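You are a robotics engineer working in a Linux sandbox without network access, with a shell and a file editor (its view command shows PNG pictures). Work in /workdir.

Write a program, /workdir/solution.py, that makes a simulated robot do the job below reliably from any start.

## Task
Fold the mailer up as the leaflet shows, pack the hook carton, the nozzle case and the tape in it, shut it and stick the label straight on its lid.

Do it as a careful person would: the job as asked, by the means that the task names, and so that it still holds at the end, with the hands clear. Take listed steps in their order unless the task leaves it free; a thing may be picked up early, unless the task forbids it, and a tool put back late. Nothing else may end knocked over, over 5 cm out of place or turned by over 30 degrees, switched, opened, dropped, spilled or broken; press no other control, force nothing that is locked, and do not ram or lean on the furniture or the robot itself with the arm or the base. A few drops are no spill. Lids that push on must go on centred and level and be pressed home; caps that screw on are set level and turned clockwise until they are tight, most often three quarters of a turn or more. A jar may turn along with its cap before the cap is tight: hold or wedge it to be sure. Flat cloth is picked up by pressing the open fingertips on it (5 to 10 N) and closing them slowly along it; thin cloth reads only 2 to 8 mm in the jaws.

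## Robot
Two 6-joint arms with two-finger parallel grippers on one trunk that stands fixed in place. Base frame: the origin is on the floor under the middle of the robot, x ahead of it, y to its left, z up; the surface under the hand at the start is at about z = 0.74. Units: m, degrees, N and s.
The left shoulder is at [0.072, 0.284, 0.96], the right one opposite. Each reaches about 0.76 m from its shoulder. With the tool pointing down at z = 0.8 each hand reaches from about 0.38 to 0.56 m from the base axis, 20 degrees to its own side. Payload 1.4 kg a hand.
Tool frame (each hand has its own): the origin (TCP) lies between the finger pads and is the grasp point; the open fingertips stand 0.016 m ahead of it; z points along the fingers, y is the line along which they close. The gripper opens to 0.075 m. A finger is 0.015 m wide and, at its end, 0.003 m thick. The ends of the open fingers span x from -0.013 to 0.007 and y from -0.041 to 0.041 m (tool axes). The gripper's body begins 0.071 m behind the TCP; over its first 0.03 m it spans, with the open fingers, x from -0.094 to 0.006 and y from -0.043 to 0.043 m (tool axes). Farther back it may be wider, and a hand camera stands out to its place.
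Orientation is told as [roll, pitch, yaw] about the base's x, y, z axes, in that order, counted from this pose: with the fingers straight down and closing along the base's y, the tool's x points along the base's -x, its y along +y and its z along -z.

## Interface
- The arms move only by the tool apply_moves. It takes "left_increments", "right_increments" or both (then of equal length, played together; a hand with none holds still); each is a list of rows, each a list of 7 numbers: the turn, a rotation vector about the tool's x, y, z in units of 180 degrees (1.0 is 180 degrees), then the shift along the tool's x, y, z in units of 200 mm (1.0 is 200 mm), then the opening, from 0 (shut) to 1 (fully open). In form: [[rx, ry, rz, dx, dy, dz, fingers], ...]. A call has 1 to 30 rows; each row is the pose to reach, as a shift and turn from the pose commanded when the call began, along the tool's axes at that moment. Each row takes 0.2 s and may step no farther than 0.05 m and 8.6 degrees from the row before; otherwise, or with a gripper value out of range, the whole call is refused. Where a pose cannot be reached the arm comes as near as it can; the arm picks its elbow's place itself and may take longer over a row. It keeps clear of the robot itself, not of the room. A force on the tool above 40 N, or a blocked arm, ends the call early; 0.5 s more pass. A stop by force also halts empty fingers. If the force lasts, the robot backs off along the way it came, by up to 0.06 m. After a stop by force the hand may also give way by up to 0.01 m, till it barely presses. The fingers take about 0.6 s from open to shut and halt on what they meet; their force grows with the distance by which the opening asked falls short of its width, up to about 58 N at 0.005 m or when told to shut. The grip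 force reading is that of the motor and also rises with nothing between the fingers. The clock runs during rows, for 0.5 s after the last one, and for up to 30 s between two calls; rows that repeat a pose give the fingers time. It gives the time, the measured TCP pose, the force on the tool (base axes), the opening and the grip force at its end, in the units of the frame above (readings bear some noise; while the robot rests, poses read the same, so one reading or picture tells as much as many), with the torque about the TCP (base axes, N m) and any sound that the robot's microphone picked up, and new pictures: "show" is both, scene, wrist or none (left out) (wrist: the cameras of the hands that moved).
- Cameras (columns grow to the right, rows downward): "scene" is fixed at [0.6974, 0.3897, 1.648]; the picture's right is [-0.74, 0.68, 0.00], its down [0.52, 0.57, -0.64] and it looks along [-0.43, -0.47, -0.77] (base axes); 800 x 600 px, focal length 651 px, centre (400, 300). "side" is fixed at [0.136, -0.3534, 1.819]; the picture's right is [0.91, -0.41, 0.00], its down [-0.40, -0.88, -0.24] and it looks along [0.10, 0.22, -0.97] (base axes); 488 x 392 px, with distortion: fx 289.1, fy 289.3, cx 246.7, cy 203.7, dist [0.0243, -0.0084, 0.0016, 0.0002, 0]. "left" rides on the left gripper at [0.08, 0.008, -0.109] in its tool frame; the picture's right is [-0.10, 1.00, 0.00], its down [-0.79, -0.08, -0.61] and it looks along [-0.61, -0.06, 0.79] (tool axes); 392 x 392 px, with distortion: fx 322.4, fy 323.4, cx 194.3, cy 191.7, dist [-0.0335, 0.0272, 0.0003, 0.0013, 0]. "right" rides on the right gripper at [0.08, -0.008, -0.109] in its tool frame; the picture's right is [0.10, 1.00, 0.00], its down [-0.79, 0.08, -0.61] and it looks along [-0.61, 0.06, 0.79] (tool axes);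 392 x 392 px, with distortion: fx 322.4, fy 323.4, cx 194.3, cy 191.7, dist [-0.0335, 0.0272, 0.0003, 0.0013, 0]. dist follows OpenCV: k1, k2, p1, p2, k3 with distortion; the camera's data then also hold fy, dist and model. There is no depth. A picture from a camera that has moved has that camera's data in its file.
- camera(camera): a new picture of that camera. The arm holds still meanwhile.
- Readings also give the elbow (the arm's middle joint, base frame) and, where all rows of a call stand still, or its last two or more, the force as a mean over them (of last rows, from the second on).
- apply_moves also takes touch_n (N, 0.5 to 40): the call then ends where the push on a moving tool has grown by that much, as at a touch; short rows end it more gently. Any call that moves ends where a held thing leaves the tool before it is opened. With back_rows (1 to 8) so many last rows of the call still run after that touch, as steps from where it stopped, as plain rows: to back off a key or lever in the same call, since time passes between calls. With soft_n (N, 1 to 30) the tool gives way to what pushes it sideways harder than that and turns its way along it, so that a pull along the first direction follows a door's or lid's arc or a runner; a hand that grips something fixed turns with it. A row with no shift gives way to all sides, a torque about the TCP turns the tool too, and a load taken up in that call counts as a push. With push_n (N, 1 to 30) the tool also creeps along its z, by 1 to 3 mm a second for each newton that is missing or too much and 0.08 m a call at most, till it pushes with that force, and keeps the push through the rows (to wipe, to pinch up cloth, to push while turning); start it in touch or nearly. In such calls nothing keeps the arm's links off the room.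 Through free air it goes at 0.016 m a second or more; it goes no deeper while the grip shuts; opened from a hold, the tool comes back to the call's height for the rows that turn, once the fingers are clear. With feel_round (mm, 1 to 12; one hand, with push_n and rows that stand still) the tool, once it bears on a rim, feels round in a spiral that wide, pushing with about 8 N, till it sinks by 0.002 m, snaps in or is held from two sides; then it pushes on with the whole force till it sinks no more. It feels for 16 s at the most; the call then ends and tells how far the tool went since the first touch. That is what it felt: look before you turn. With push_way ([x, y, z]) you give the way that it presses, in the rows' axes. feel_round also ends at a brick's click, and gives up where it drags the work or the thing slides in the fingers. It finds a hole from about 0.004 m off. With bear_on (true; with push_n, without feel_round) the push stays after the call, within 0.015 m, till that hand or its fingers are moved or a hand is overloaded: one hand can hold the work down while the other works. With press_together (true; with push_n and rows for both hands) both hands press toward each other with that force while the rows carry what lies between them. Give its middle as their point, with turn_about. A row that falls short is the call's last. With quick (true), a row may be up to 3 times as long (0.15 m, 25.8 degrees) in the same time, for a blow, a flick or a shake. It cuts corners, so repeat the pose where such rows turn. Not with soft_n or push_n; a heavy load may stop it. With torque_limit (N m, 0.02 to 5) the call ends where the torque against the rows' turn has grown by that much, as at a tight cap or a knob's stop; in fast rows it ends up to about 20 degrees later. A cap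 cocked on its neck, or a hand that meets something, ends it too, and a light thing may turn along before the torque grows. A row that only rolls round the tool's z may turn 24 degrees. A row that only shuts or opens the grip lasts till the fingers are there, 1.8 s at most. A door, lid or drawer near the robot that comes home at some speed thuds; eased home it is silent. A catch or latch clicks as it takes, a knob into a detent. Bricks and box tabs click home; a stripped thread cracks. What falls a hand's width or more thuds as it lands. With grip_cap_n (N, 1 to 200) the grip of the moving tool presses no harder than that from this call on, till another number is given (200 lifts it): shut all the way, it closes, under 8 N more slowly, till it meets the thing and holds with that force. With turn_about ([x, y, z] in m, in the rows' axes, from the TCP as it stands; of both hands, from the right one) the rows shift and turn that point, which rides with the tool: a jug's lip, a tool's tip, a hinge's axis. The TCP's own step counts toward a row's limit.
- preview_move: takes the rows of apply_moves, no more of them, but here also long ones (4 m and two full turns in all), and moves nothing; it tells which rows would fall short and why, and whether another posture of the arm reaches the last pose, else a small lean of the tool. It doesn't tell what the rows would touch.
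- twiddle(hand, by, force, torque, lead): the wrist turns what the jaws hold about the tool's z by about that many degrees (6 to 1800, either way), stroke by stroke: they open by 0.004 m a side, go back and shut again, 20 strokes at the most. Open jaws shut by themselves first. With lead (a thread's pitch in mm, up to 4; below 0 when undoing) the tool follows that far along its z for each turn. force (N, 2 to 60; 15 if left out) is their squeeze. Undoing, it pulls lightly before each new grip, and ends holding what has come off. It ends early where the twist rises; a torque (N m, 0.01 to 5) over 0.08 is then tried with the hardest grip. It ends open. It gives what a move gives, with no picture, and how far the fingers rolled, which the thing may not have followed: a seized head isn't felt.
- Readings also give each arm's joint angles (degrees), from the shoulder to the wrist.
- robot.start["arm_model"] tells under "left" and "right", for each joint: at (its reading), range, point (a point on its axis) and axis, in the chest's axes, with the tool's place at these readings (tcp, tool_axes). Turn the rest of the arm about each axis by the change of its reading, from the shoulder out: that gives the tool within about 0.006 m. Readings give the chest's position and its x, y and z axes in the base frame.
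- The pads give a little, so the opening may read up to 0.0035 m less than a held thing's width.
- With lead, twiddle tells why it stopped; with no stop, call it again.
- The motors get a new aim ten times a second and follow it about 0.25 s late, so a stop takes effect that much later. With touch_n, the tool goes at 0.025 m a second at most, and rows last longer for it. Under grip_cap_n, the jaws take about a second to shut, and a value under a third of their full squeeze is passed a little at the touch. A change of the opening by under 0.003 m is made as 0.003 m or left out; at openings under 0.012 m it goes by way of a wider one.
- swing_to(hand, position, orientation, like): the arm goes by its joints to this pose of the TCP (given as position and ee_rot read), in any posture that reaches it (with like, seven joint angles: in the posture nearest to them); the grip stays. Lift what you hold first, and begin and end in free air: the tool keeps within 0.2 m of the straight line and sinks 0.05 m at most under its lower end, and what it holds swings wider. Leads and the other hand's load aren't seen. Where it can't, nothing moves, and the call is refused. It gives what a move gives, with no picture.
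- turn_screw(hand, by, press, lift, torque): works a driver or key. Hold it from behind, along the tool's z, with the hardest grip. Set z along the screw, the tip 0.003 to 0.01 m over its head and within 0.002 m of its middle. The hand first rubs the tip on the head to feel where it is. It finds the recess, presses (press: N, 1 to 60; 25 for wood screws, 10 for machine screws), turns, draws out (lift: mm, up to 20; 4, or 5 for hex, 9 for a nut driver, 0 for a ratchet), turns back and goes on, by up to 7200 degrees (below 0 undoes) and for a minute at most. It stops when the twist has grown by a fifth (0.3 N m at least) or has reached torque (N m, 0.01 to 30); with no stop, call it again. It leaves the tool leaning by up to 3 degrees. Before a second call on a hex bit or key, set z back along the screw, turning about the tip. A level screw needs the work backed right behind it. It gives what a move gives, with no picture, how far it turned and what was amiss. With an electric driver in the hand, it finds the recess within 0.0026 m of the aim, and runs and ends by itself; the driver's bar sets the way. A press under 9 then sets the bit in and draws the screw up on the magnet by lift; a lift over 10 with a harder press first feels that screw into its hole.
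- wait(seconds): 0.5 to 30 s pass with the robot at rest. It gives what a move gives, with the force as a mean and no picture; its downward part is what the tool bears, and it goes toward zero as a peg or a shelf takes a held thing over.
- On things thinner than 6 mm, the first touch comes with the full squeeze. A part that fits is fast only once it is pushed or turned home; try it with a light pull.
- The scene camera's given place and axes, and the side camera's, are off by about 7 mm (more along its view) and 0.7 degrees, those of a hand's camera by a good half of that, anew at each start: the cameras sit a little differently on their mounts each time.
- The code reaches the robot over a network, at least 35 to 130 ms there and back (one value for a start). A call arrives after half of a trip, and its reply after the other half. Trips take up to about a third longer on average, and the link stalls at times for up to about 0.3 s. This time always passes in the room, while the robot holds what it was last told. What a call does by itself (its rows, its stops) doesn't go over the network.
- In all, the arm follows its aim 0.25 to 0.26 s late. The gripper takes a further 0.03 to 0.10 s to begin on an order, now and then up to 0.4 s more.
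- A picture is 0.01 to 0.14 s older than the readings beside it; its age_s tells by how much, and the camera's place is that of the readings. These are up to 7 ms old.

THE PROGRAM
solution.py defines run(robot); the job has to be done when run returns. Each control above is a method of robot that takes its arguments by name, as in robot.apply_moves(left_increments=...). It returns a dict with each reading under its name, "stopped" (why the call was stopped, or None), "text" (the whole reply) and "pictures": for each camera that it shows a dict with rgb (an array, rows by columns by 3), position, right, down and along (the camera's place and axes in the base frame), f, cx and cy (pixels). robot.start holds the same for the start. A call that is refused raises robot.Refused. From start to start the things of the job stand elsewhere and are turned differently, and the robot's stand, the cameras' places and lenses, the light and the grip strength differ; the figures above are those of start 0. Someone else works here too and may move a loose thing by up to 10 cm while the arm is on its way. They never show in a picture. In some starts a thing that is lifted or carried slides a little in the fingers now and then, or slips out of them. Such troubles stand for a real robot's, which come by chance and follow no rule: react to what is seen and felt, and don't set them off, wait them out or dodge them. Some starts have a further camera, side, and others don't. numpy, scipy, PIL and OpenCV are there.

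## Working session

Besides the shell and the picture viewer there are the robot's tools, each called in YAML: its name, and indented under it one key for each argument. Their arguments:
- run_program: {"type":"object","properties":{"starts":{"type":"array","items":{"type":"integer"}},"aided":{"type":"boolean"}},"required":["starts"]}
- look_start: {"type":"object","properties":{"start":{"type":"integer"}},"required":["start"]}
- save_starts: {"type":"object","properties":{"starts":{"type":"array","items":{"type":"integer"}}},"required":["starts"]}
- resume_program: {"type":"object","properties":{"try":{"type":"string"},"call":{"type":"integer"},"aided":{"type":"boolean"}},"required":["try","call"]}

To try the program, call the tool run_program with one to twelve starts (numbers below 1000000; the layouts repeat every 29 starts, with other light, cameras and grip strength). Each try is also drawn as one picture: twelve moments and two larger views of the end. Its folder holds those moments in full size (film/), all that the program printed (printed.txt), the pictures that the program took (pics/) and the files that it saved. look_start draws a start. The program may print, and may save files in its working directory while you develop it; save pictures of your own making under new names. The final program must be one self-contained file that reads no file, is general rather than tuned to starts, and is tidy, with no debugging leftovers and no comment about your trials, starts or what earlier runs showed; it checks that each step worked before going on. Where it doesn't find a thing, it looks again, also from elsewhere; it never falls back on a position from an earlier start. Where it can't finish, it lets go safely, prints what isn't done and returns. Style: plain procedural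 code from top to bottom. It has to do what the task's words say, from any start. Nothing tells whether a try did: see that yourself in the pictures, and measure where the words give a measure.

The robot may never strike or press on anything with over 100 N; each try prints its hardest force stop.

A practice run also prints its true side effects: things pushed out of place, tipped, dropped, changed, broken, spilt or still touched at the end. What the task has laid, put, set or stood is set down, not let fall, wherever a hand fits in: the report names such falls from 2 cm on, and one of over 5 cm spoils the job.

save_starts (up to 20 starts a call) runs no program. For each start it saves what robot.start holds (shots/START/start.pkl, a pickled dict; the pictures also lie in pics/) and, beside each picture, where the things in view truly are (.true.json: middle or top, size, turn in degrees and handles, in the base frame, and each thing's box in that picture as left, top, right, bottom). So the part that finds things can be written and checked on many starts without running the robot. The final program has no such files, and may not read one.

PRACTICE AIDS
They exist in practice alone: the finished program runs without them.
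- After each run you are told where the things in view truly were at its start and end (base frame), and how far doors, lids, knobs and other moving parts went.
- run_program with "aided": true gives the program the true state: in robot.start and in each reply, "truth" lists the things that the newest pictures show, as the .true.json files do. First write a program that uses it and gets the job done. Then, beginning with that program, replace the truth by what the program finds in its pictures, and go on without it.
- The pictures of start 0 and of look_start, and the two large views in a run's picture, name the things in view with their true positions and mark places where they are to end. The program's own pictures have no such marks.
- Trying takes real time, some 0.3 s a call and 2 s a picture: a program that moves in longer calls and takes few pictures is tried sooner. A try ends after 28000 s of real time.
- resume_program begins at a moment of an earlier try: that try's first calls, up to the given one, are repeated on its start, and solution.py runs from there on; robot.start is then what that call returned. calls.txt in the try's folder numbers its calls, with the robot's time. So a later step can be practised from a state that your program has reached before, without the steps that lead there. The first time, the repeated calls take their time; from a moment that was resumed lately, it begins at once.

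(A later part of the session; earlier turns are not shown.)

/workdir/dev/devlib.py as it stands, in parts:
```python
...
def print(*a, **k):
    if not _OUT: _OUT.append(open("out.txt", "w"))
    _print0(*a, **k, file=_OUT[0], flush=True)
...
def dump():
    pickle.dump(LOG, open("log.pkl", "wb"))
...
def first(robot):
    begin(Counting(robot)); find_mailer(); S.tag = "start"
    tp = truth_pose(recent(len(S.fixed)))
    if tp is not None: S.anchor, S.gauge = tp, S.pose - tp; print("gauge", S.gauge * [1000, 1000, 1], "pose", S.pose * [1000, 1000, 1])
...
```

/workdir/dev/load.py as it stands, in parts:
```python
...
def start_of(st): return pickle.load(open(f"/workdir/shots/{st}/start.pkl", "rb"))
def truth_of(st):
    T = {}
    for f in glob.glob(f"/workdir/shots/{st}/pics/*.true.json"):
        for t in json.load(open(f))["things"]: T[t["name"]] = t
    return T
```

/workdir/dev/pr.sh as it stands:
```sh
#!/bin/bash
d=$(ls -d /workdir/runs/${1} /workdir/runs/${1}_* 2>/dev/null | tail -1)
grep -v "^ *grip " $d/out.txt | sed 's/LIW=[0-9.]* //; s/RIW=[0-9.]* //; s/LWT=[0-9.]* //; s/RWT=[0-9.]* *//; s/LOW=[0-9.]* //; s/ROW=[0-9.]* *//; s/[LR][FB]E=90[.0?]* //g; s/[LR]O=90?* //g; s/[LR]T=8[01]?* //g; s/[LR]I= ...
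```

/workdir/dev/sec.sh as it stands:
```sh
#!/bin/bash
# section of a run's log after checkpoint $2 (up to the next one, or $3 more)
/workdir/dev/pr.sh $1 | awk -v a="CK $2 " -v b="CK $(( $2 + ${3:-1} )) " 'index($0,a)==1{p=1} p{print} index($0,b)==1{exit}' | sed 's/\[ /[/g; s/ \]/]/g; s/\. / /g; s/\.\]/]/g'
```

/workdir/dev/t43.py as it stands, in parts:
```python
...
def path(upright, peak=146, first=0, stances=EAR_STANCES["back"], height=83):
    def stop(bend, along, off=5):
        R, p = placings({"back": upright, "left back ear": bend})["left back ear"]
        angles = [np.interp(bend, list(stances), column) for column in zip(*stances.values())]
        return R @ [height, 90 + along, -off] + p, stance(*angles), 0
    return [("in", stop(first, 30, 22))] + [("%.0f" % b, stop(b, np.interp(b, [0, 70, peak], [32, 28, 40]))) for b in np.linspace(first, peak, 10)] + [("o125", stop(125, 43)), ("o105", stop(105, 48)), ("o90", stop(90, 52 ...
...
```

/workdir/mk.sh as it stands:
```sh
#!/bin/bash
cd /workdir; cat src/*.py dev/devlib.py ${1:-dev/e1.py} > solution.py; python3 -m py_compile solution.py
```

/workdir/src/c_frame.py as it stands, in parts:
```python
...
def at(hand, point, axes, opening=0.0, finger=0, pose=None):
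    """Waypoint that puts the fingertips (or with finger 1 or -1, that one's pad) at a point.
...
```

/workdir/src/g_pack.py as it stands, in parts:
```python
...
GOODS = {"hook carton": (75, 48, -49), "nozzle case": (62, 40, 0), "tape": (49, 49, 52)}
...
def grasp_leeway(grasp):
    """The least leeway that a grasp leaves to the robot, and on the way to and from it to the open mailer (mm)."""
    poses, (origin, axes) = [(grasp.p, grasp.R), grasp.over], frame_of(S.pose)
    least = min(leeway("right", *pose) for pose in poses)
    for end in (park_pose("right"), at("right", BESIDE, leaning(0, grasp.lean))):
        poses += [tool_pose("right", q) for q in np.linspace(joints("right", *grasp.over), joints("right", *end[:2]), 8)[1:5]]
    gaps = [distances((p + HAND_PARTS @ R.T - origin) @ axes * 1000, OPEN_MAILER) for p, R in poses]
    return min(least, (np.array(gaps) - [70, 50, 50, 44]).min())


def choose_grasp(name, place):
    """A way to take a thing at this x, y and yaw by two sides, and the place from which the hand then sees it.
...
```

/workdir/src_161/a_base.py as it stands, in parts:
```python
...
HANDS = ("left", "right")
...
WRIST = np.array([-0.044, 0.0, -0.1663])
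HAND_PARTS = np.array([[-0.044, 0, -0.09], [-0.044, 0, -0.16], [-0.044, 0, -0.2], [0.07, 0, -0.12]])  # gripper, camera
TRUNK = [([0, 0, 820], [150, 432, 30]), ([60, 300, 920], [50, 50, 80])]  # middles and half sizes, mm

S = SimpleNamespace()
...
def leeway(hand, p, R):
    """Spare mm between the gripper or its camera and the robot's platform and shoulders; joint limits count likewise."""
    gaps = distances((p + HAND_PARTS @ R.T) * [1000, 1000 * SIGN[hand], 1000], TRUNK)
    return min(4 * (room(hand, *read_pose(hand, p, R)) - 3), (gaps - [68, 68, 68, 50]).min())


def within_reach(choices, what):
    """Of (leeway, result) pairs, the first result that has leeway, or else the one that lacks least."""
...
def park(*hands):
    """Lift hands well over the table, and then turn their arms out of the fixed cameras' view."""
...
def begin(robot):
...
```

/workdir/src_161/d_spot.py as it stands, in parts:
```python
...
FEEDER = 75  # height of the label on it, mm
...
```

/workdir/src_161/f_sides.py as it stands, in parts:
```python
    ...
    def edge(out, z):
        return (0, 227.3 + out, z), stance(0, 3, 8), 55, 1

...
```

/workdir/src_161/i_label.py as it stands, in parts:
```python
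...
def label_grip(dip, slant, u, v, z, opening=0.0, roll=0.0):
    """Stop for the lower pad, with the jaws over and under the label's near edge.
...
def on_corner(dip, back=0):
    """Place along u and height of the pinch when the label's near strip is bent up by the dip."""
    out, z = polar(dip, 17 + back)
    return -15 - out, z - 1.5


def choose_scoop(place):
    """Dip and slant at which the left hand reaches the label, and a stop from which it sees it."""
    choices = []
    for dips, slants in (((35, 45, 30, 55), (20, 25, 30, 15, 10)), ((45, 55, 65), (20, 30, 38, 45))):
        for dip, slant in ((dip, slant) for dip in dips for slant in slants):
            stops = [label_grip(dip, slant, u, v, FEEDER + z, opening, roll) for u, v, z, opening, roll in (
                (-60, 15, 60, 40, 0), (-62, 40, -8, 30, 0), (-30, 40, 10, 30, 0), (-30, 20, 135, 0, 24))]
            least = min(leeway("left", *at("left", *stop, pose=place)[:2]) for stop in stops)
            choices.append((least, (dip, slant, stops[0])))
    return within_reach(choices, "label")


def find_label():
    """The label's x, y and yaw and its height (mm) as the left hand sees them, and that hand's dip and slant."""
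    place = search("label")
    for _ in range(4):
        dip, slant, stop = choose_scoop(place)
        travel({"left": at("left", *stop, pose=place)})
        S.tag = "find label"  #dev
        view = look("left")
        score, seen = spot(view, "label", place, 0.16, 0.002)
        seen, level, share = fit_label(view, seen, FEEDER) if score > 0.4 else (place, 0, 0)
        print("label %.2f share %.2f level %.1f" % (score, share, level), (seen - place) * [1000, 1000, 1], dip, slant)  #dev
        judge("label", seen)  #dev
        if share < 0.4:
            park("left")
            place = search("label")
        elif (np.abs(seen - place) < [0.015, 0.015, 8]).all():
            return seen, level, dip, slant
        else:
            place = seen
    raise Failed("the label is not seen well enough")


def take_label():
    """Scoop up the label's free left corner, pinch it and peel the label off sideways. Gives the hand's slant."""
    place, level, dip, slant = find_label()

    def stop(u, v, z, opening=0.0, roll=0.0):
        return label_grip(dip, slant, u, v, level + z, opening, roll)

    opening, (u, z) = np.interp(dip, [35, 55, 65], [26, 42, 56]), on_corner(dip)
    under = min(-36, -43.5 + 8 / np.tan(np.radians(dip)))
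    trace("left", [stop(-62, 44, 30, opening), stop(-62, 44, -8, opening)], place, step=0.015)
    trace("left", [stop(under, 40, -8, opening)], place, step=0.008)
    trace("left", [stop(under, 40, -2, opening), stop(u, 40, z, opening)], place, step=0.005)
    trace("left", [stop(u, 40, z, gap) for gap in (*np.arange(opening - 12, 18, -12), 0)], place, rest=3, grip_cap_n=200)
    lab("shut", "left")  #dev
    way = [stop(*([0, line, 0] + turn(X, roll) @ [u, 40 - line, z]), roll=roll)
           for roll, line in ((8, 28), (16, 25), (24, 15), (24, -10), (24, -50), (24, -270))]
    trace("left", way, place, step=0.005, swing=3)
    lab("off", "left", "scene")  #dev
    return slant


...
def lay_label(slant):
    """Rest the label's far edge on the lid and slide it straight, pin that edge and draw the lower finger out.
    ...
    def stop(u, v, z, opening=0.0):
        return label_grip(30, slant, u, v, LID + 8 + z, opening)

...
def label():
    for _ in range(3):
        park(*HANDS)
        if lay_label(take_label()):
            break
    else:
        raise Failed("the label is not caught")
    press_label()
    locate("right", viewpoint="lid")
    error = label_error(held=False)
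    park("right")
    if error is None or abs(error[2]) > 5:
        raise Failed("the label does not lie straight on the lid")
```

```bash
cd /workdir && cat > dev/t69.py <<'E'
exec(open('dev/load.py').read())
class R0: pass
for st in range(29):
    r=R0(); r.start=start_of(st); begin(r); T=truth_of(st)
    label=np.r_[T['label']['centre'][:2],T['label']['yaw']+90]
    d,s,_=choose_scoop(label); S.pose=np.array([0.39,0.02,0]); out=[]
    for n in GOODS:
        if n not in T: out.append('-'); continue
        pl=np.r_[T[n]['centre'][:2],T[n]['yaw']]
        try:
            g=choose_grasp(n,pl); y=np.degrees(np.arctan2(g.R[1,1],g.R[0,1]))-90-pl[2]
            out.append("%d%s%s(%d)"%(g.lean,"E"*g.by_ends,"" if n=="tape" or abs((y+45)%90-45)<1 else "s%d"%round((y+45)%90-45),grasp_leeway(g)))
        except Failed: out.append("FAIL")
    print(st,d,s,*out,end=" | ")
E
python3 dev/t69.py; echo; echo; python3 - <<'E'
import sys; sys.path.insert(0,'dev'); from sub import sub
sub('a_base.py','''HAND_PARTS = np.array([[-0.044, 0, -0.09], [-0.044, 0, -0.16], [-0.044, 0, -0.2], [0.07, 0, -0.12]])  # gripper, camera
''','''HAND_PARTS = np.array([[-0.044, 0, -0.09], [-0.044, 0, -0.16], [-0.044, 0, -0.2],  # the gripper's body
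                       [0.07, 0, -0.12], [-0.017, 0.023, -0.067], [-0.017, -0.023, -0.067]])  # camera, fingers' roots
''')
sub('a_base.py','[68, 68, 68, 50]','[68, 68, 68, 50, 43, 43]')
sub('g_pack.py','[70, 50, 50, 44]','[70, 50, 50, 44, 30, 30]')
sub('i_label.py','''def choose_scoop(place):''','''def before_edge(dip):
    """Place along u at which the lower finger goes down past the label's near edge."""
    return np.interp(dip, [35, 55], [-62, -50])


def choose_scoop(place):''')
sub('i_label.py','(-60, 15, 60, 40, 0), (-62, 40, -8, 30, 0),','(-60, 15, 60, 40, 0), (before_edge(dip), 44, -8, 36, 0),')
sub('i_label.py','[stop(-62, 44, 30, opening), stop(-62, 44, -8, opening)]','[stop(before_edge(dip), 44, height, opening) for height in (30, -8)]')
E
python3 dev/t69.py; grep -n "LABEL\|FEEDER" src/d_spot.py | head
```

```text
0 35 25 32(23) 32(50) 32(62) | 1 35 20 32(118) 32(87) 32(74) | 2 35 20 32(66) 32(93) 32(46) | 3 35 20 32(118) 32(96) 32(77) | 4 55 45 32(32) 32(26) 32(18) | 5 35 20 32(75) 32(75) 32(48) | 6 35 20 32(35) 32(87) 32(6) | 7 35 20 32(28) 32E(75) 32(33) | 8 35 25 32(14) 32(116) 32(68) | 9 35 20 32(74) 32(87) 32(99) | 10 35 20 32(10) 32E(89) 40(6) | 11 35 20 32(21) 32(70) 32(30) | 12 65 30 0(20) 32E(32) 32(3) | 13 35 20 32(38) 32(56) 32(49) | 14 35 20 32(82) 32(67) 32(42) | 15 35 20 32(43) 32(13) 32(65) | 16 35 20 32(68) 32(85) 32(103) | 17 35 20 32(34) 32(58) 32(80) | 18 35 20 32(50) 32(27) 32(64) | 19 35 20 32(6) 32(25) 32(15) | 20 35 25 32(36) 32(36) 32(19) | 21 35 20 32(27) 32(101) 32(76) | 22 35 20 48s12(2) 32(28) 32(71) | 23 35 30 32(15) 32(69) 32(63) | 24 35 20 32(102) 32(14) 32(88) | 25 35 20 32(88) 32(10) 32(12) | 26 35 20 32(96) 32(94) 32(87) | 27 35 20 32(94) 32(78) 32(65) | 28 35 20 32s12(31) 32(15) 32(55) | 

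0 35 20 32(23) 32(50) 32(62) | 1 35 20 32(118) 32(87) 32(74) | 2 35 20 32(66) 32(93) 32(46) | 3 35 20 32(118) 32(96) 32(77) | 4 55 45 32(32) 32(26) 32(18) | 5 35 20 32(75) 32(75) 32(48) | 6 35 20 32(35) 32(87) 32(6) | 7 35 20 32(28) 32E(75) 32(33) | 8 35 25 32(14) 32(116) 32(68) | 9 35 20 32(74) 32(87) 32(99) | 10 35 20 32(10) 32E(89) 40(6) | 11 35 20 32(21) 32(70) 32(30) | 12 65 20 0(20) 32E(32) 32(3) | 13 35 20 32(38) 32(56) 32(49) | 14 35 20 32(82) 32(67) 32(42) | 15 35 20 32(43) 32(13) 32(65) | 16 35 20 32(68) 32(85) 32(103) | 17 35 20 32(34) 32(58) 32(80) | 18 35 20 32(50) 32(27) 32(64) | 19 35 20 32(6) 32(25) 32(15) | 20 35 25 32(36) 32(36) 32(19) | 21 35 20 32(27) 32(101) 32(76) | 22 35 20 48s12(2) 32(28) 32(71) | 23 35 25 32(15) 32(69) 32(63) | 24 35 20 32(102) 32(14) 32(88) | 25 35 20 32(88) 32(10) 32(12) | 26 35 20 32(96) 32(94) 32(87) | 27 35 20 32(94) 32(78) 32(65) | 28 35 20 32s12(31) 32(15) 32(55) | 13:FEEDER = 75  # height of the label on it, mm
14:LABEL = patch(-45.5, 45.5, -50, 50)
17:    "label": (FEEDER, range(-60, 61, 3), {"white": [(LABEL * 1.25, -1), (LABEL, 1)],
18:                                          "dark": [(patch(-15, 95, -58, 58), 1), (LABEL, 0)]}),
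```

```bash
cd /workdir && python3 - <<'E'
import sys; sys.path.insert(0,'dev'); from sub import sub
sub('i_label.py','[35, 55], [-62, -50]','[35, 65], [-62, -56]')
E
python3 dev/t69.py | tr '|' '\n' | grep -v "35 20"; dev/sec.sh 161_start186 6; for f in runs/16[12]*/out.txt; do echo $(grep -c "^search label" $f) $(grep "TRUE label" $f | tail -1 | sed 's/  */ /g'); done
```

```text
 4 65 45 32(32) 32(26) 32(18) 
 8 35 25 32(14) 32(116) 32(68) 
 12 65 30 0(20) 32E(32) 32(3) 
 20 35 25 32(36) 32(36) 32(19) 
 23 35 25 32(15) 32(69) 32(63) 
 
CK 6 call 650 t 876.3 wall 1594
search label 0.88
label 0.60 share 0.69 level 69.4 [-6 3.3 0.3] 65 30
 spot error [-4.5 2.7] -0
shut ([0.342, 0.301, 0.829], -65.0, 0, [0.814, 0.843])
off ([0.328, 0.279, 0.908], -69.0, 73, [0.85, 0.967])
label error [-0.4 -4 -2] share 1.00 [0.6 0.8 -0.9 0.2 0.4 -0.2]
 TRUE label [3 -22.4 16] yaw -3 tilt 14 z [68 96] lid 91.3
label error [0.7 1.5 0.1] share 1.00 [0.7 0.8 -1.1 0.2 0.2 -0.1]
 TRUE label [3.7 -17.1 15] yaw 0 tilt 12 z [68 94] lid 91.3
pinned r tip [32.2 -39.3 68.8] lag [0.2 0.7 5.3] rot [0.3 0.3 0.1] F [-0.7 -4 9.6] op 0.0 
pinned TRUE label [2.7 -17.4 14] yaw -2 tilt 16 z [66 94] lid 91.4
free TRUE label [1.5 -16.6 1] yaw 0 tilt 5 z [64 71] lid 91.4
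label:8 c693 t953 (422 -62 -14) moved -1 2 0 err [0.2 0.1 -0.1] tilt 0.8 sh 0.95 
label error [0.4 3 0.8] share 0.87 [0.1 1.3 -0.5 0.3 0.2 -0.2]
 TRUE label [1.3 -16.1 0] yaw -0 tilt 3 z [64 68] lid 91.5
CK 7 call 696 t 958.9 wall 1730
3 TRUE label [ 1.3 -16.1 0. ] yaw -0 tilt 3 z [64. 68.] lid 91.5
3 TRUE label [ 2.3 -19.2 0. ] yaw 0 tilt 3 z [64. 68.] lid 91.4
3 TRUE label [ 2.3 -19. 0. ] yaw 1 tilt 3 z [64. 68.] lid 91.4
3 TRUE label [ -0.4 -17.1 0. ] yaw -1 tilt 3 z [64. 68.] lid 91.4
3 TRUE label [ 2.3 -19.2 0. ] yaw 0 tilt 3 z [64. 68.] lid 91.5
3 TRUE label [ 2. -18.3 0. ] yaw 0 tilt 3 z [64. 68.] lid 91.5
3 TRUE label [ 2.4 -19.7 0. ] yaw 2 tilt 3 z [64. 68.] lid 91.5
3 TRUE label [ 1.9 -17.5 0. ] yaw 1 tilt 3 z [64. 68.] lid 91.4
3 TRUE label [ 0.4 -19.8 0. ] yaw -1 tilt 3 z [64. 68.] lid 91.5
3 TRUE label [ 2. -18.3 0. ] yaw 0 tilt 3 z [64. 68.] lid 91.5
2
2
3 TRUE label [ 1.9 -17.5 0. ] yaw 1 tilt 3 z [64. 68.] lid 91.4
3 TRUE label [ 2.2 -18.8 0. ] yaw 1 tilt 3 z [64. 68.] lid 91.4
3 TRUE label [ -0.2 -18.1 0. ] yaw -1 tilt 3 z [64. 68.] lid 91.4
2
3 TRUE label [ 2.9 -17.8 0. ] yaw 2 tilt 3 z [64. 68.] lid 91.4
3 TRUE label [ 0.9 -18.4 0. ] yaw 0 tilt 3 z [64. 68.] lid 91.4
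2
3 TRUE label [ 2.2 -18.8 0. ] yaw 1 tilt 3 z [64. 68.] lid 91.5
3 TRUE label [ 0.1 -19.1 0. ] yaw -1 tilt 3 z [64. 68.] lid 91.4
5
3 TRUE label [ 0.2 -19.3 0. ] yaw -0 tilt 3 z [64. 68.] lid 91.4
3 TRUE label [ 0.3 -20. 0. ] yaw 0 tilt 3 z [64. 68.] lid 91.4
```

```bash
cd /workdir && python3 - <<'E'
import sys; sys.path.insert(0,'dev'); from sub import sub
s=open('src/i_label.py').read()
a=s.index('def before_edge'); b=s.index('def find_label')
s=s[:a]+'''def gape(dip):
    """The jaws' opening for a scoop, and the place along u at which the lower finger goes down past the label's edge."""
    return np.interp(dip, [35, 55, 65], [26, 42, 56]), np.interp(dip, [35, 65], [-62, -56])


def choose_scoop(place, spare):
    """Dip and slant at which the left hand reaches the label with so many mm to spare, and a stop from which it sees it."""
    choices = []
    for dips, slants in (((35, 45, 30, 55), (20, 25, 30, 15, 10)), ((45, 55, 65), (20, 30, 38, 45))):
        for dip, slant in ((dip, slant) for dip in dips for slant in slants):
            opening, before = gape(dip)
            stops = [label_grip(dip, slant, u, v, FEEDER + z, *jaws) for u, v, z, *jaws in (
                (-60, 15, 60, 40), (before, 44, -8, opening), (-30, 40, 10, 30), (-30, 20, 135, 0, 24))]
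            least = min(leeway("left", *at("left", *stop, pose=place)[:2]) for stop in stops)
            choices.append((least - spare, (dip, slant, stops[0])))
    return within_reach(choices, "label")


'''+s[b:]
open('src/i_label.py','w').write(s)
sub('i_label.py','def find_label():','def find_label(spare):')
sub('i_label.py','choose_scoop(place)\n','choose_scoop(place, spare)\n')
sub('i_label.py','def take_label():','def take_label(spare):')
sub('i_label.py','= find_label()','= find_label(spare)')
sub('i_label.py','opening, (u, z) = np.interp(dip, [35, 55, 65], [26, 42, 56]), on_corner(dip)','(opening, before), (u, z) = gape(dip), on_corner(dip)')
sub('i_label.py','[stop(before_edge(dip), 44, height, opening) for height in (30, -8)]','[stop(before, 44, 30, opening), stop(before, 44, -8, opening)]')
sub('i_label.py','''    for _ in range(3):
        park(*HANDS)
        if lay_label(take_label()):''','''    for spare in (0, 7, 14):
        park(*HANDS)
        if lay_label(take_label(spare)):''')
E
sed -i 's/d,s,_=choose_scoop(label);/d,s=[choose_scoop(label,k)[:2] for k in (0,7,14)],"";/' dev/t69.py; python3 dev/t69.py | tr '|' '\n' | grep -v "35, 20)\]"
cat > dev/e7.py <<'E'
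def run(robot):
    try:
        first(robot); park(*HANDS); take_label(0)
    finally: dump()
E
./mk.sh dev/e7.py
```

```text
0 [(35, 25), (35, 30), (45, 20)]  32(23) 32(50) 32(62) 
 4 [(65, 20), (65, 45), (65, 45)]  32(32) 32(26) 32(18) 
 8 [(35, 25), (45, 20), (45, 20)]  32(14) 32(116) 32(68) 
 11 [(35, 20), (35, 20), (35, 25)]  32(21) 32(70) 32(30) 
 12 [(65, 20), (65, 30), (65, 30)]  0(20) 32E(32) 32(3) 
 20 [(35, 25), (45, 20), (45, 20)]  32(36) 32(36) 32(19) 
 23 [(35, 30), (45, 20), (45, 30)]  32(15) 32(69) 32(63) 
 27 [(35, 20), (35, 25), (45, 20)]  32(94) 32(78) 32(65) 
 28 [(35, 20), (35, 20), (45, 20)]  32s12(31) 32(15) 32(55) 
 
```

run_program:
  starts: [207,178,149,186,203,197]
  aided: true

```text
start 207: the program ran to its end; ended at 111 s after 83 calls; force stops 0; side effects: order label is still touched; picture: runs/166_start207/film.png
truly, at the start (base frame, m): mailer middle [0.266, -0.078, 0.741], turned -96.0 degrees; hook carton middle [0.383, -0.309, 0.752], turned -15.0 degrees; mailer inside top [0.27, -0.079, 0.743], turned -96.0 degrees; nozzle case middle [0.358, -0.385, 0.752], turned -25.0 degrees; tape middle [0.332, -0.46, 0.752], turned 161.0 degrees; label middle [0.286, 0.362, 0.815], turned -79.0 degrees; mailer left outer wall middle [0.279, 0.047, 0.741], turned to -0.0 degrees (shut 90.0, open 0.0); mailer left wall top middle [0.282, 0.083, 0.741], turned to 0.0 degrees (shut 90.0, open 0.0); mailer left back ear middle [0.362, 0.027, 0.741], turned to 0.0 degrees (shut 90.0, open 0.0); mailer left front ear middle [0.193, 0.043, 0.741], turned to -0.0 degrees (shut 90.0, open 0.0); mailer back wall middle [0.352, -0.087, 0.741], turned to -0.0 degrees (shut 90.0, open 0.0); mailer left inner wall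 middle [0.286, 0.118, 0.741], turned to 0.0 degrees (shut 90.0, open 0.0); mailer front wall middle [0.18, -0.07, 0.741], turned to 0.0 degrees (shut 90.0, open 0.0); order tray middle [0.358, -0.385, 0.746], turned -19.0 degrees; mailer right inner wall middle [0.247, -0.274, 0.741], turned to 0.0 degrees (shut 90.0, open 0.0); mailer right wall top middle [0.25, -0.239, 0.741], turned to 0.0 degrees (shut 90.0, open 0.0)
truly, at the end (base frame, m): mailer middle [0.295, 0.01, 0.741], turned -86.0 degrees; hook carton middle [0.383, -0.309, 0.752], turned -15.0 degrees; mailer inside top [0.299, 0.01, 0.743], turned -86.0 degrees; nozzle case middle [0.358, -0.385, 0.752], turned -25.0 degrees; tape middle [0.332, -0.46, 0.752], turned 161.0 degrees; label middle [0.275, 0.342, 0.908], turned -84.0 degrees; label feeder middle [0.323, 0.369, 0.777], turned -79.0 degrees; order tray middle [0.358, -0.385, 0.746], turned -19.0 degrees; mailer left inner wall middle [0.282, 0.207, 0.742], turned to 0.0 degrees (shut 90.0, open 0.0); mailer left wall top middle [0.285, 0.171, 0.742], turned to 0.0 degrees (shut 90.0, open 0.0); mailer right inner wall middle [0.308, -0.187, 0.742], turned to -0.0 degrees (shut 90.0, open 0.0); mailer left outer wall middle [0.287, 0.136, 0.742], turned to 0.0 degrees (shut 90.0, open 0.0); mailer right wall top middle [0.306, -0.152, 0.742], turned to -0.0 degrees (shut 90.0, open 0.0); mailer left front ear middle [0.203, 0.118, 0.742], turned to 0.0 degrees (shut 90.0, open 0.0); mailer left back ear middle [0.373, 0.129, 0.741], turned to 0.0 degrees (shut 90.0, open 0.0); mailer right outer wall middle [0.303, -0.116, 0.742], turned to 0.0 degrees (shut 90.0, open 0.0)
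truly, parts that move: mailer left outer wall turns from 90 (shut) to 0 (open) degrees: -0 at the start, -0 to -0 on the way, 0 at the end; mailer left wall top turns from 90 (shut) to 0 (open) degrees: 0 at the start, 0 to 0 on the way, 0 at the end; mailer left back ear turns from 90 (shut) to 0 (open) degrees: 0 at the start, 0 to 0 on the way, 0 at the end; mailer left front ear turns from 90 (shut) to 0 (open) degrees: -0 at the start, -0 to -0 on the way, 0 at the end; mailer back wall turns from 90 (shut) to 0 (open) degrees: -0 at the start, -0 to -0 on the way, -0 at the end; mailer left inner wall turns from 90 (shut) to 0 (open) degrees: 0 at the start, 0 to 0 on the way, 0 at the end; mailer front wall turns from 90 (shut) to 0 (open) degrees: 0 at the start, 0 to 0 on the way, 0 at the end; mailer right inner wall turns from 90 (shut) to 0 (open) degrees: 0 at the start, 0 to 0 on the way, -0 at the end

start 178: the program ran to its end; ended at 115 s after 83 calls; force stops 0; side effects: order label is still touched; picture: runs/166_start178/film.png
truly, at the start (base frame, m): mailer middle [0.266, -0.078, 0.741], turned -96.0 degrees; hook carton middle [0.383, -0.309, 0.752], turned -15.0 degrees; mailer inside top [0.27, -0.079, 0.743], turned -96.0 degrees; nozzle case middle [0.358, -0.384, 0.752], turned -25.0 degrees; tape middle [0.332, -0.46, 0.752], turned 161.0 degrees; label middle [0.286, 0.363, 0.815], turned -79.0 degrees; mailer left outer wall middle [0.279, 0.047, 0.741], turned to -0.0 degrees (shut 90.0, open 0.0); mailer left back ear middle [0.362, 0.027, 0.741], turned to 0.0 degrees (shut 90.0, open 0.0); mailer left wall top middle [0.282, 0.083, 0.741], turned to 0.0 degrees (shut 90.0, open 0.0); mailer left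 front ear middle [0.193, 0.043, 0.741], turned to -0.0 degrees (shut 90.0, open 0.0); mailer back wall middle [0.352, -0.087, 0.741], turned to -0.0 degrees (shut 90.0, open 0.0); mailer front wall middle [0.18, -0.07, 0.741], turned to 0.0 degrees (shut 90.0, open 0.0); mailer left inner wall middle [0.286, 0.118, 0.741], turned to 0.0 degrees (shut 90.0, open 0.0); mailer left lid wing middle [0.447, 0.011, 0.741], turned to 0.0 degrees (shut 90.0, open 0.0); mailer lid middle [0.437, -0.095, 0.741], turned to -0.0 degrees (shut 90.0, open 0.0); mailer right outer wall middle [0.254, -0.204, 0.741], turned to -0.0 degrees (shut 90.0, open 0.0)
truly, at the end (base frame, m): mailer middle [0.291, -0.012, 0.742], turned -88.0 degrees; hook carton middle [0.383, -0.309, 0.752], turned -15.0 degrees; mailer inside top [0.295, -0.012, 0.743], turned -88.0 degrees; nozzle case middle [0.358, -0.384, 0.752], turned -25.0 degrees; tape middle [0.332, -0.46, 0.752], turned 161.0 degrees; label middle [0.275, 0.342, 0.907], turned -84.0 degrees; label feeder middle [0.323, 0.37, 0.777], turned -79.0 degrees; order tray middle [0.358, -0.384, 0.746], turned -19.0 degrees; mailer right inner wall middle [0.298, -0.209, 0.742], turned to -0.0 degrees (shut 90.0, open 0.0); mailer left inner wall middle [0.283, 0.185, 0.742], turned to 0.0 degrees (shut 90.0, open 0.0); mailer right wall top middle [0.297, -0.174, 0.742], turned to -0.0 degrees (shut 90.0, open 0.0); mailer left wall top middle [0.285, 0.15, 0.742], turned to 0.0 degrees (shut 90.0, open 0.0); mailer right outer wall middle [0.296, -0.138, 0.742], turned to 0.0 degrees (shut 90.0, open 0.0); mailer left outer wall middle [0.286, 0.114, 0.742], turned to 0.0 degrees (shut 90.0, open 0.0); mailer right front ear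 middle [0.21, -0.129, 0.742], turned to 0.0 degrees (shut 90.0, open 0.0); mailer right back ear middle [0.38, -0.122, 0.742], turned to 0.0 degrees (shut 90.0, open 0.0)
truly, parts that move: mailer left outer wall turns from 90 (shut) to 0 (open) degrees: -0 at the start, -0 to -0 on the way, 0 at the end; mailer left back ear turns from 90 (shut) to 0 (open) degrees: 0 at the start, 0 to 0 on the way, 0 at the end; mailer left wall top turns from 90 (shut) to 0 (open) degrees: 0 at the start, 0 to 0 on the way, 0 at the end; mailer left front ear turns from 90 (shut) to 0 (open) degrees: -0 at the start, -0 to -0 on the way, 0 at the end; mailer back wall turns from 90 (shut) to 0 (open) degrees: -0 at the start, -0 to -0 on the way, -0 at the end; mailer front wall turns from 90 (shut) to 0 (open) degrees: 0 at the start, 0 to 0 on the way, 0 at the end; mailer left inner wall turns from 90 (shut) to 0 (open) degrees: 0 at the start, 0 to 0 on the way, 0 at the end; mailer left lid wing turns from 90 (shut) to 0 (open) degrees: 0 at the start, 0 to 0 on the way, 0 at the end

start 149: the program ran to its end; ended at 147 s after 106 calls; force stops 0; side effects: order label is still touched; picture: runs/166_start149/film.png
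truly, at the start (base frame, m): mailer middle [0.266, -0.078, 0.741], turned -96.0 degrees; hook carton middle [0.383, -0.309, 0.752], turned -15.0 degrees; mailer inside top [0.27, -0.079, 0.743], turned -96.0 degrees; nozzle case middle [0.358, -0.385, 0.752], turned -25.0 degrees; tape middle [0.332, -0.46, 0.752], turned 161.0 degrees; label middle [0.286, 0.362, 0.815], turned -79.0 degrees; mailer left outer wall middle [0.279, 0.047, 0.741], turned to -0.0 degrees (shut 90.0, open 0.0); mailer right inner wall middle [0.247, -0.274, 0.741], turned to 0.0 degrees (shut 90.0, open 0.0); mailer right wall top middle [0.25, -0.239, 0.741], turned to 0.0 degrees (shut 90.0, open 0.0); mailer left wall top middle [0.282, 0.083, 0.741], turned to 0.0 degrees (shut 90.0, open 0.0); mailer left back ear middle [0.362, 0.027, 0.741], turned to 0.0 degrees (shut 90.0, open 0.0); mailer right outer wall middle [0.254, -0.204, 0.741], turned to -0.0 degrees (shut 90.0, open 0.0); mailer left front ear middle [0.193, 0.043, 0.741], turned to -0.0 degrees (shut 90.0, open 0.0); mailer left inner wall middle [0.286, 0.118, 0.741], turned to 0.0 degrees (shut 90.0, open 0.0); mailer right back ear middle [0.34, -0.2, 0.741], turned to 0.0 degrees (shut 90.0, open 0.0); mailer back wall middle [0.352, -0.087, 0.741], turned to -0.0 degrees (shut 90.0, open 0.0)
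truly, at the end (base frame, m): mailer middle [0.298, 0.003, 0.742], turned -88.0 degrees; hook carton middle [0.383, -0.309, 0.752], turned -15.0 degrees; mailer inside top [0.302, 0.003, 0.743], turned -88.0 degrees; nozzle case middle [0.358, -0.385, 0.752], turned -25.0 degrees; tape middle [0.332, -0.46, 0.752], turned 161.0 degrees; label middle [0.274, 0.344, 0.909], turned -83.0 degrees; label feeder middle [0.323, 0.369, 0.777], turned -79.0 degrees; order tray middle [0.358, -0.385, 0.746], turned -19.0 degrees; mailer left inner wall middle [0.291, 0.2, 0.742], turned to 0.0 degrees (shut 90.0, open 0.0); mailer right inner wall middle [0.306, -0.194, 0.742], turned to -0.0 degrees (shut 90.0, open 0.0); mailer left wall top middle [0.292, 0.165, 0.742], turned to 0.0 degrees (shut 90.0, open 0.0); mailer right wall top middle [0.305, -0.159, 0.742], turned to -0.0 degrees (shut 90.0, open 0.0); mailer left outer wall middle [0.293, 0.129, 0.742], turned to 0.0 degrees (shut 90.0, open 0.0); mailer right outer wall middle [0.303, -0.123, 0.742], turned to 0.0 degrees (shut 90.0, open 0.0); mailer left front ear middle [0.209, 0.113, 0.742], turned to 0.0 degrees (shut 90.0, open 0.0); mailer right front ear middle [0.218, -0.114, 0.742], turned to 0.0 degrees (shut 90.0, open 0.0)
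truly, parts that move: mailer left outer wall turns from 90 (shut) to 0 (open) degrees: -0 at the start, -0 to -0 on the way, 0 at the end; mailer right inner wall turns from 90 (shut) to 0 (open) degrees: 0 at the start, 0 to 0 on the way, -0 at the end; mailer right wall top turns from 90 (shut) to 0 (open) degrees: 0 at the start, 0 to 0 on the way, -0 at the end; mailer left wall top turns from 90 (shut) to 0 (open) degrees: 0 at the start, 0 to 0 on the way, 0 at the end; mailer left back ear turns from 90 (shut) to 0 (open) degrees: 0 at the start, 0 to 0 on the way, -0 at the end; mailer right outer wall turns from 90 (shut) to 0 (open) degrees: -0 at the start, -0 to -0 on the way, 0 at the end; mailer left front ear turns from 90 (shut) to 0 (open) degrees: -0 at the start, -0 to -0 on the way, 0 at the end; mailer left inner wall turns from 90 (shut) to 0 (open) degrees: 0 at the start, 0 to 0 on the way, 0 at the end

start 186: the program ran to its end; ended at 125 s after 92 calls; force stops 0; side effects: order label is still touched; picture: runs/166_start186/film.png
truly, at the start (base frame, m): mailer middle [0.263, -0.085, 0.741], turned -113.0 degrees; hook carton middle [0.274, -0.362, 0.752], turned -14.0 degrees; mailer inside top [0.267, -0.086, 0.743], turned -113.0 degrees; nozzle case middle [0.249, -0.438, 0.752], turned -24.0 degrees; tape middle [0.223, -0.513, 0.752], turned 162.0 degrees; label middle [0.334, 0.3, 0.815], turned -65.0 degrees; mailer left outer wall middle [0.313, 0.031, 0.741], turned to -0.0 degrees (shut 90.0, open 0.0); mailer left front ear middle [0.23, 0.054, 0.741], turned to -0.0 degrees (shut 90.0, open 0.0); mailer left wall top middle [0.328, 0.064, 0.741], turned to 0.0 degrees (shut 90.0, open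 0.0); mailer front wall middle [0.184, -0.05, 0.741], turned to 0.0 degrees (shut 90.0, open 0.0); mailer right lid wing middle [0.378, -0.25, 0.741], turned to 0.0 degrees (shut 90.0, open 0.0); mailer left back ear middle [0.386, -0.014, 0.741], turned to 0.0 degrees (shut 90.0, open 0.0); mailer left inner wall middle [0.342, 0.096, 0.741], turned to 0.0 degrees (shut 90.0, open 0.0); mailer right back ear middle [0.296, -0.223, 0.741], turned to 0.0 degrees (shut 90.0, open 0.0); order tray middle [0.249, -0.438, 0.746], turned -18.0 degrees; mailer back wall middle [0.343, -0.119, 0.741], turned to -0.0 degrees (shut 90.0, open 0.0)
truly, at the end (base frame, m): mailer middle [0.297, -0.054, 0.742], turned -93.0 degrees; hook carton middle [0.274, -0.362, 0.752], turned -14.0 degrees; mailer inside top [0.301, -0.054, 0.743], turned -93.0 degrees; nozzle case middle [0.249, -0.438, 0.752], turned -24.0 degrees; tape middle [0.223, -0.513, 0.752], turned 162.0 degrees; label middle [0.327, 0.28, 0.908], turned -69.0 degrees; label feeder middle [0.368, 0.316, 0.777], turned -65.0 degrees; order tray middle [0.249, -0.438, 0.746], turned -18.0 degrees; mailer left inner wall middle [0.306, 0.143, 0.742], turned to -0.0 degrees (shut 90.0, open 0.0); mailer right inner wall middle [0.288, -0.251, 0.742], turned to -0.0 degrees (shut 90.0, open 0.0); mailer left wall top middle [0.304, 0.108, 0.742], turned to -0.0 degrees (shut 90.0, open 0.0); mailer right wall top middle [0.289, -0.216, 0.742], turned to -0.0 degrees (shut 90.0, open 0.0); mailer left outer wall middle [0.302, 0.072, 0.742], turned to 0.0 degrees (shut 90.0, open 0.0); mailer left front ear middle [0.217, 0.063, 0.742], turned to 0.0 degrees (shut 90.0, open 0.0); mailer right outer wall middle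 [0.291, -0.18, 0.742], turned to 0.0 degrees (shut 90.0, open 0.0); mailer left back ear middle [0.387, 0.056, 0.741], turned to -0.0 degrees (shut 90.0, open 0.0)
truly, parts that move: mailer left outer wall turns from 90 (shut) to 0 (open) degrees: -0 at the start, -0 to -0 on the way, 0 at the end; mailer left front ear turns from 90 (shut) to 0 (open) degrees: -0 at the start, -0 to -0 on the way, 0 at the end; mailer left wall top turns from 90 (shut) to 0 (open) degrees: 0 at the start, 0 to 0 on the way, -0 at the end; mailer front wall turns from 90 (shut) to 0 (open) degrees: 0 at the start, 0 to 0 on the way, -0 at the end; mailer right lid wing turns from 90 (shut) to 0 (open) degrees: 0 at the start, 0 to 0 on the way, 0 at the end; mailer left back ear turns from 90 (shut) to 0 (open) degrees: 0 at the start, 0 to 0 on the way, -0 at the end; mailer left inner wall turns from 90 (shut) to 0 (open) degrees: 0 at the start, 0 to 0 on the way, -0 at the end; mailer right back ear turns from 90 (shut) to 0 (open) degrees: 0 at the start, 0 to 0 on the way, 0 at the end

start 203: the program ran to its end; ended at 123 s after 87 calls; force stops 0; side effects: order label is still touched; picture: runs/166_start203/film.png
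truly, at the start (base frame, m): mailer middle [0.306, -0.111, 0.741], turned -69.0 degrees; hook carton middle [0.335, -0.547, 0.752], turned 154.0 degrees; mailer inside top [0.31, -0.11, 0.743], turned -69.0 degrees; nozzle case middle [0.375, -0.477, 0.752], turned 144.0 degrees; tape middle [0.415, -0.407, 0.752], turned -30.0 degrees; label middle [0.34, 0.284, 0.815], turned -98.0 degrees; mailer left outer wall middle [0.26, 0.006, 0.741], turned to -0.0 degrees (shut 90.0, open 0.0); mailer left wall top middle [0.247, 0.04, 0.741], turned to 0.0 degrees (shut 90.0, open 0.0); mailer left back ear middle [0.344, 0.026, 0.741], turned to 0.0 degrees (shut 90.0, open 0.0); mailer left front ear middle [0.185, -0.036, 0.741], turned to -0.0 degrees (shut 90.0, open 0.0); mailer left inner wall middle [0.234, 0.073, 0.741], turned to 0.0 degrees (shut 90.0, open 0.0); mailer right front ear middle [0.268, -0.248, 0.741], turned to -0.0 degrees (shut 90.0, open 0.0); mailer right inner wall middle [0.377, -0.295, 0.741], turned to 0.0 degrees (shut 90.0, open 0.0); mailer right wall top middle [0.365, -0.262, 0.741], turned to 0.0 degrees (shut 90.0, open 0.0); mailer back wall middle [0.387, -0.08, 0.741], turned to -0.0 degrees (shut 90.0, open 0.0); mailer right outer wall middle [0.352, -0.229, 0.741], turned to -0.0 degrees (shut 90.0, open 0.0)
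truly, at the end (base frame, m): mailer middle [0.307, -0.075, 0.742], turned -81.0 degrees; hook carton middle [0.335, -0.547, 0.752], turned 154.0 degrees; mailer inside top [0.311, -0.074, 0.743], turned -81.0 degrees; nozzle case middle [0.375, -0.477, 0.752], turned 144.0 degrees; tape middle [0.415, -0.407, 0.752], turned -30.0 degrees; label middle [0.329, 0.267, 0.907], turned -101.0 degrees; label feeder middle [0.38, 0.28, 0.777], turned -98.0 degrees; mailer right inner wall middle [0.338, -0.27, 0.742], turned to 0.0 degrees (shut 90.0, open 0.0); order tray middle [0.375, -0.477, 0.746], turned 150.0 degrees; mailer right wall top middle [0.332, -0.235, 0.742], turned to 0.1 degrees (shut 90.0, open 0.0); mailer left inner wall middle [0.277, 0.12, 0.742], turned to -0.0 degrees (shut 90.0, open 0.0); mailer right outer wall middle [0.327, -0.199, 0.742], turned to -0.0 degrees (shut 90.0, open 0.0); mailer right front ear middle [0.241, -0.201, 0.742], turned to 0.0 degrees (shut 90.0, open 0.0); mailer left wall top middle [0.282, 0.085, 0.742], turned to -0.0 degrees (shut 90.0, open 0.0); mailer right back ear middle [0.409, -0.174, 0.742], turned to 0.1 degrees (shut 90.0, open 0.0); mailer left outer wall middle [0.288, 0.049, 0.742], turned to 0.0 degrees (shut 90.0, open 0.0)
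truly, parts that move: mailer left outer wall turns from 90 (shut) to 0 (open) degrees: -0 at the start, -0 to -0 on the way, 0 at the end; mailer left wall top turns from 90 (shut) to 0 (open) degrees: 0 at the start, 0 to 0 on the way, -0 at the end; mailer left back ear turns from 90 (shut) to 0 (open) degrees: 0 at the start, 0 to 0 on the way, -0 at the end; mailer left front ear turns from 90 (shut) to 0 (open) degrees: -0 at the start, -0 to -0 on the way, 0 at the end; mailer left inner wall turns from 90 (shut) to 0 (open) degrees: 0 at the start, 0 to 0 on the way, -0 at the end; mailer right front ear turns from 90 (shut) to 0 (open) degrees: -0 at the start, -0 to -0 on the way, 0 at the end; mailer right inner wall turns from 90 (shut) to 0 (open) degrees: 0 at the start, 0 to 0 on the way, 0 at the end; mailer right wall top turns from 90 (shut) to 0 (open) degrees: 0 at the start, 0 to 0.1 on the way, 0.1 at the end

start 197: the program ran to its end; ended at 82 s after 54 calls; force stops 0; side effects: order label is still touched; picture: runs/166_start197/film.png
truly, at the start (base frame, m): mailer middle [0.306, 0.07, 0.741], turned -89.0 degrees; hook carton middle [0.439, -0.322, 0.752], turned 88.0 degrees; mailer inside top [0.31, 0.07, 0.743], turned -89.0 degrees; nozzle case middle [0.518, -0.33, 0.752], turned 78.0 degrees; tape middle [0.598, -0.338, 0.752], turned -96.0 degrees; label middle [0.335, 0.407, 0.815], turned -71.0 degrees; mailer front wall middle [0.22, 0.068, 0.741], turned to 0.0 degrees (shut 90.0, open 0.0); mailer right front ear middle [0.223, -0.046, 0.741], turned to -0.0 degrees (shut 90.0, open 0.0); mailer right outer wall middle [0.309, -0.056, 0.741], turned to -0.0 degrees (shut 90.0, open 0.0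); mailer back wall middle [0.393, 0.071, 0.741], turned to -0.0 degrees (shut 90.0, open 0.0); mailer left front ear middle [0.218, 0.182, 0.741], turned to -0.0 degrees (shut 90.0, open 0.0); mailer left outer wall middle [0.303, 0.196, 0.741], turned to -0.0 degrees (shut 90.0, open 0.0); mailer right wall top middle [0.309, -0.092, 0.741], turned to 0.0 degrees (shut 90.0, open 0.0); mailer right back ear middle [0.393, -0.042, 0.741], turned to 0.0 degrees (shut 90.0, open 0.0); mailer left back ear middle [0.389, 0.185, 0.741], turned to 0.0 degrees (shut 90.0, open 0.0); mailer right inner wall middle [0.31, -0.127, 0.741], turned to 0.0 degrees (shut 90.0, open 0.0)
truly, at the end (base frame, m): mailer middle [0.306, 0.07, 0.741], turned -89.0 degrees; hook carton middle [0.439, -0.322, 0.752], turned 88.0 degrees; mailer inside top [0.31, 0.07, 0.743], turned -89.0 degrees; nozzle case middle [0.518, -0.33, 0.752], turned 78.0 degrees; tape middle [0.598, -0.338, 0.752], turned -96.0 degrees; label middle [0.33, 0.39, 0.908], turned -76.0 degrees; label feeder middle [0.37, 0.421, 0.777], turned -72.0 degrees; mailer left inner wall middle [0.302, 0.267, 0.741], turned to 0.0 degrees (shut 90.0, open 0.0); mailer left wall top middle [0.303, 0.231, 0.741], turned to 0.0 degrees (shut 90.0, open 0.0); mailer left outer wall middle [0.303, 0.196, 0.741], turned to -0.0 degrees (shut 90.0, open 0.0); mailer left front ear middle [0.218, 0.182, 0.741], turned to -0.0 degrees (shut 90.0, open 0.0); mailer left back ear middle [0.389, 0.185, 0.741], turned to 0.0 degrees (shut 90.0, open 0.0); order tray middle [0.518, -0.33, 0.746], turned 84.0 degrees; mailer right inner wall middle [0.31, -0.127, 0.741], turned to 0.0 degrees (shut 90.0, open 0.0); mailer left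 lid wing middle [0.475, 0.179, 0.741], turned to 0.0 degrees (shut 90.0, open 0.0); mailer right wall top middle [0.309, -0.092, 0.741], turned to 0.0 degrees (shut 90.0, open 0.0)
truly, parts that move: mailer front wall turns from 90 (shut) to 0 (open) degrees: 0 at the start, 0 to 0 on the way, 0 at the end; mailer right front ear turns from 90 (shut) to 0 (open) degrees: -0 at the start, -0 to -0 on the way, -0 at the end; mailer right outer wall turns from 90 (shut) to 0 (open) degrees: -0 at the start, -0 to -0 on the way, -0 at the end; mailer back wall turns from 90 (shut) to 0 (open) degrees: -0 at the start, -0 to -0 on the way, -0 at the end; mailer left front ear turns from 90 (shut) to 0 (open) degrees: -0 at the start, -0 to -0 on the way, -0 at the end; mailer left outer wall turns from 90 (shut) to 0 (open) degrees: -0 at the start, -0 to -0 on the way, -0 at the end; mailer right wall top turns from 90 (shut) to 0 (open) degrees: 0 at the start, 0 to 0 on the way, 0 at the end; mailer right back ear turns from 90 (shut) to 0 (open) degrees: 0 at the start, 0 to 0 on the way, 0 at the end
```

```bash
cd /workdir; for d in runs/166*; do echo $d; dev/pr.sh $(basename $d) | grep -E "^label|spot e|shut|off|SHORT" | tail -5; done
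```

```text
runs/166_start149
label 0.50 share 0.57 level 72.9 [-6.2 -0.6 -0.7] 65 45
 spot error [-2.3 0.4] -0
shut ([0.29, 0.362, 0.829], -79.0, 0, [0.814, 0.843])
off ([0.274, 0.344, 0.909], -83.0, 73, [0.849, 0.968])
runs/166_start178
label 0.52 share 0.57 level 74.2 [-0.6 -1.1 -0.7] 65 45
 spot error [-2.1 -0.6] -0
shut ([0.29, 0.363, 0.829], -79.0, 0, [0.814, 0.843])
off ([0.275, 0.342, 0.907], -84.0, 73, [0.847, 0.966])
runs/166_start186
label 0.62 share 0.69 level 70.1 [-5.7 4.6 -2.7] 65 30
 spot error [-2.1 3.4] -0
shut ([0.341, 0.301, 0.829], -65.0, 0, [0.814, 0.843])
off ([0.327, 0.28, 0.908], -69.0, 73, [0.849, 0.967])
runs/166_start197
label 0.67 share 0.78 level 73.7 [-7.9 3.6 -2. ] 35 30
 spot error [-3.9 2.2] -1
shut ([0.34, 0.407, 0.824], -71.0, 0, [0.815, 0.833])
off ([0.33, 0.39, 0.908], -76.0, 54, [0.858, 0.959])
runs/166_start203
label 0.64 share 0.78 level 70.9 [-5.8 6.5 -1.9] 35 30
 spot error [-6.8 5.2] 0
shut ([0.344, 0.284, 0.824], -97.0, 0, [0.815, 0.832])
off ([0.329, 0.267, 0.907], -101.0, 54, [0.856, 0.957])
runs/166_start207
label 0.55 share 0.60 level 73.1 [-1.5 1. 2.4] 65 38
 spot error [-4.3 1.1] -0
shut ([0.29, 0.362, 0.829], -79.0, 0, [0.814, 0.843])
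off ([0.275, 0.342, 0.908], -84.0, 73, [0.85, 0.966])
```

```bash
cd /workdir && cp -r src src_167 && ./rel.sh && wc -l solution.py && grep -n "#dev\|rep(\|peek(" solution.py | head; python -c "import ast;ast.parse(open('solution.py').read())"; cat rel.sh mk.sh; cat dev/e4.py
```

```text
2104 solution.py
#!/bin/bash
cd /workdir; cat src/*.py | grep -v '#dev$' > solution.py; python3 -m py_compile solution.py
#!/bin/bash
cd /workdir; cat src/*.py dev/devlib.py ${1:-dev/e1.py} > solution.py; python3 -m py_compile solution.py
def run(robot):
    chain(robot)
```

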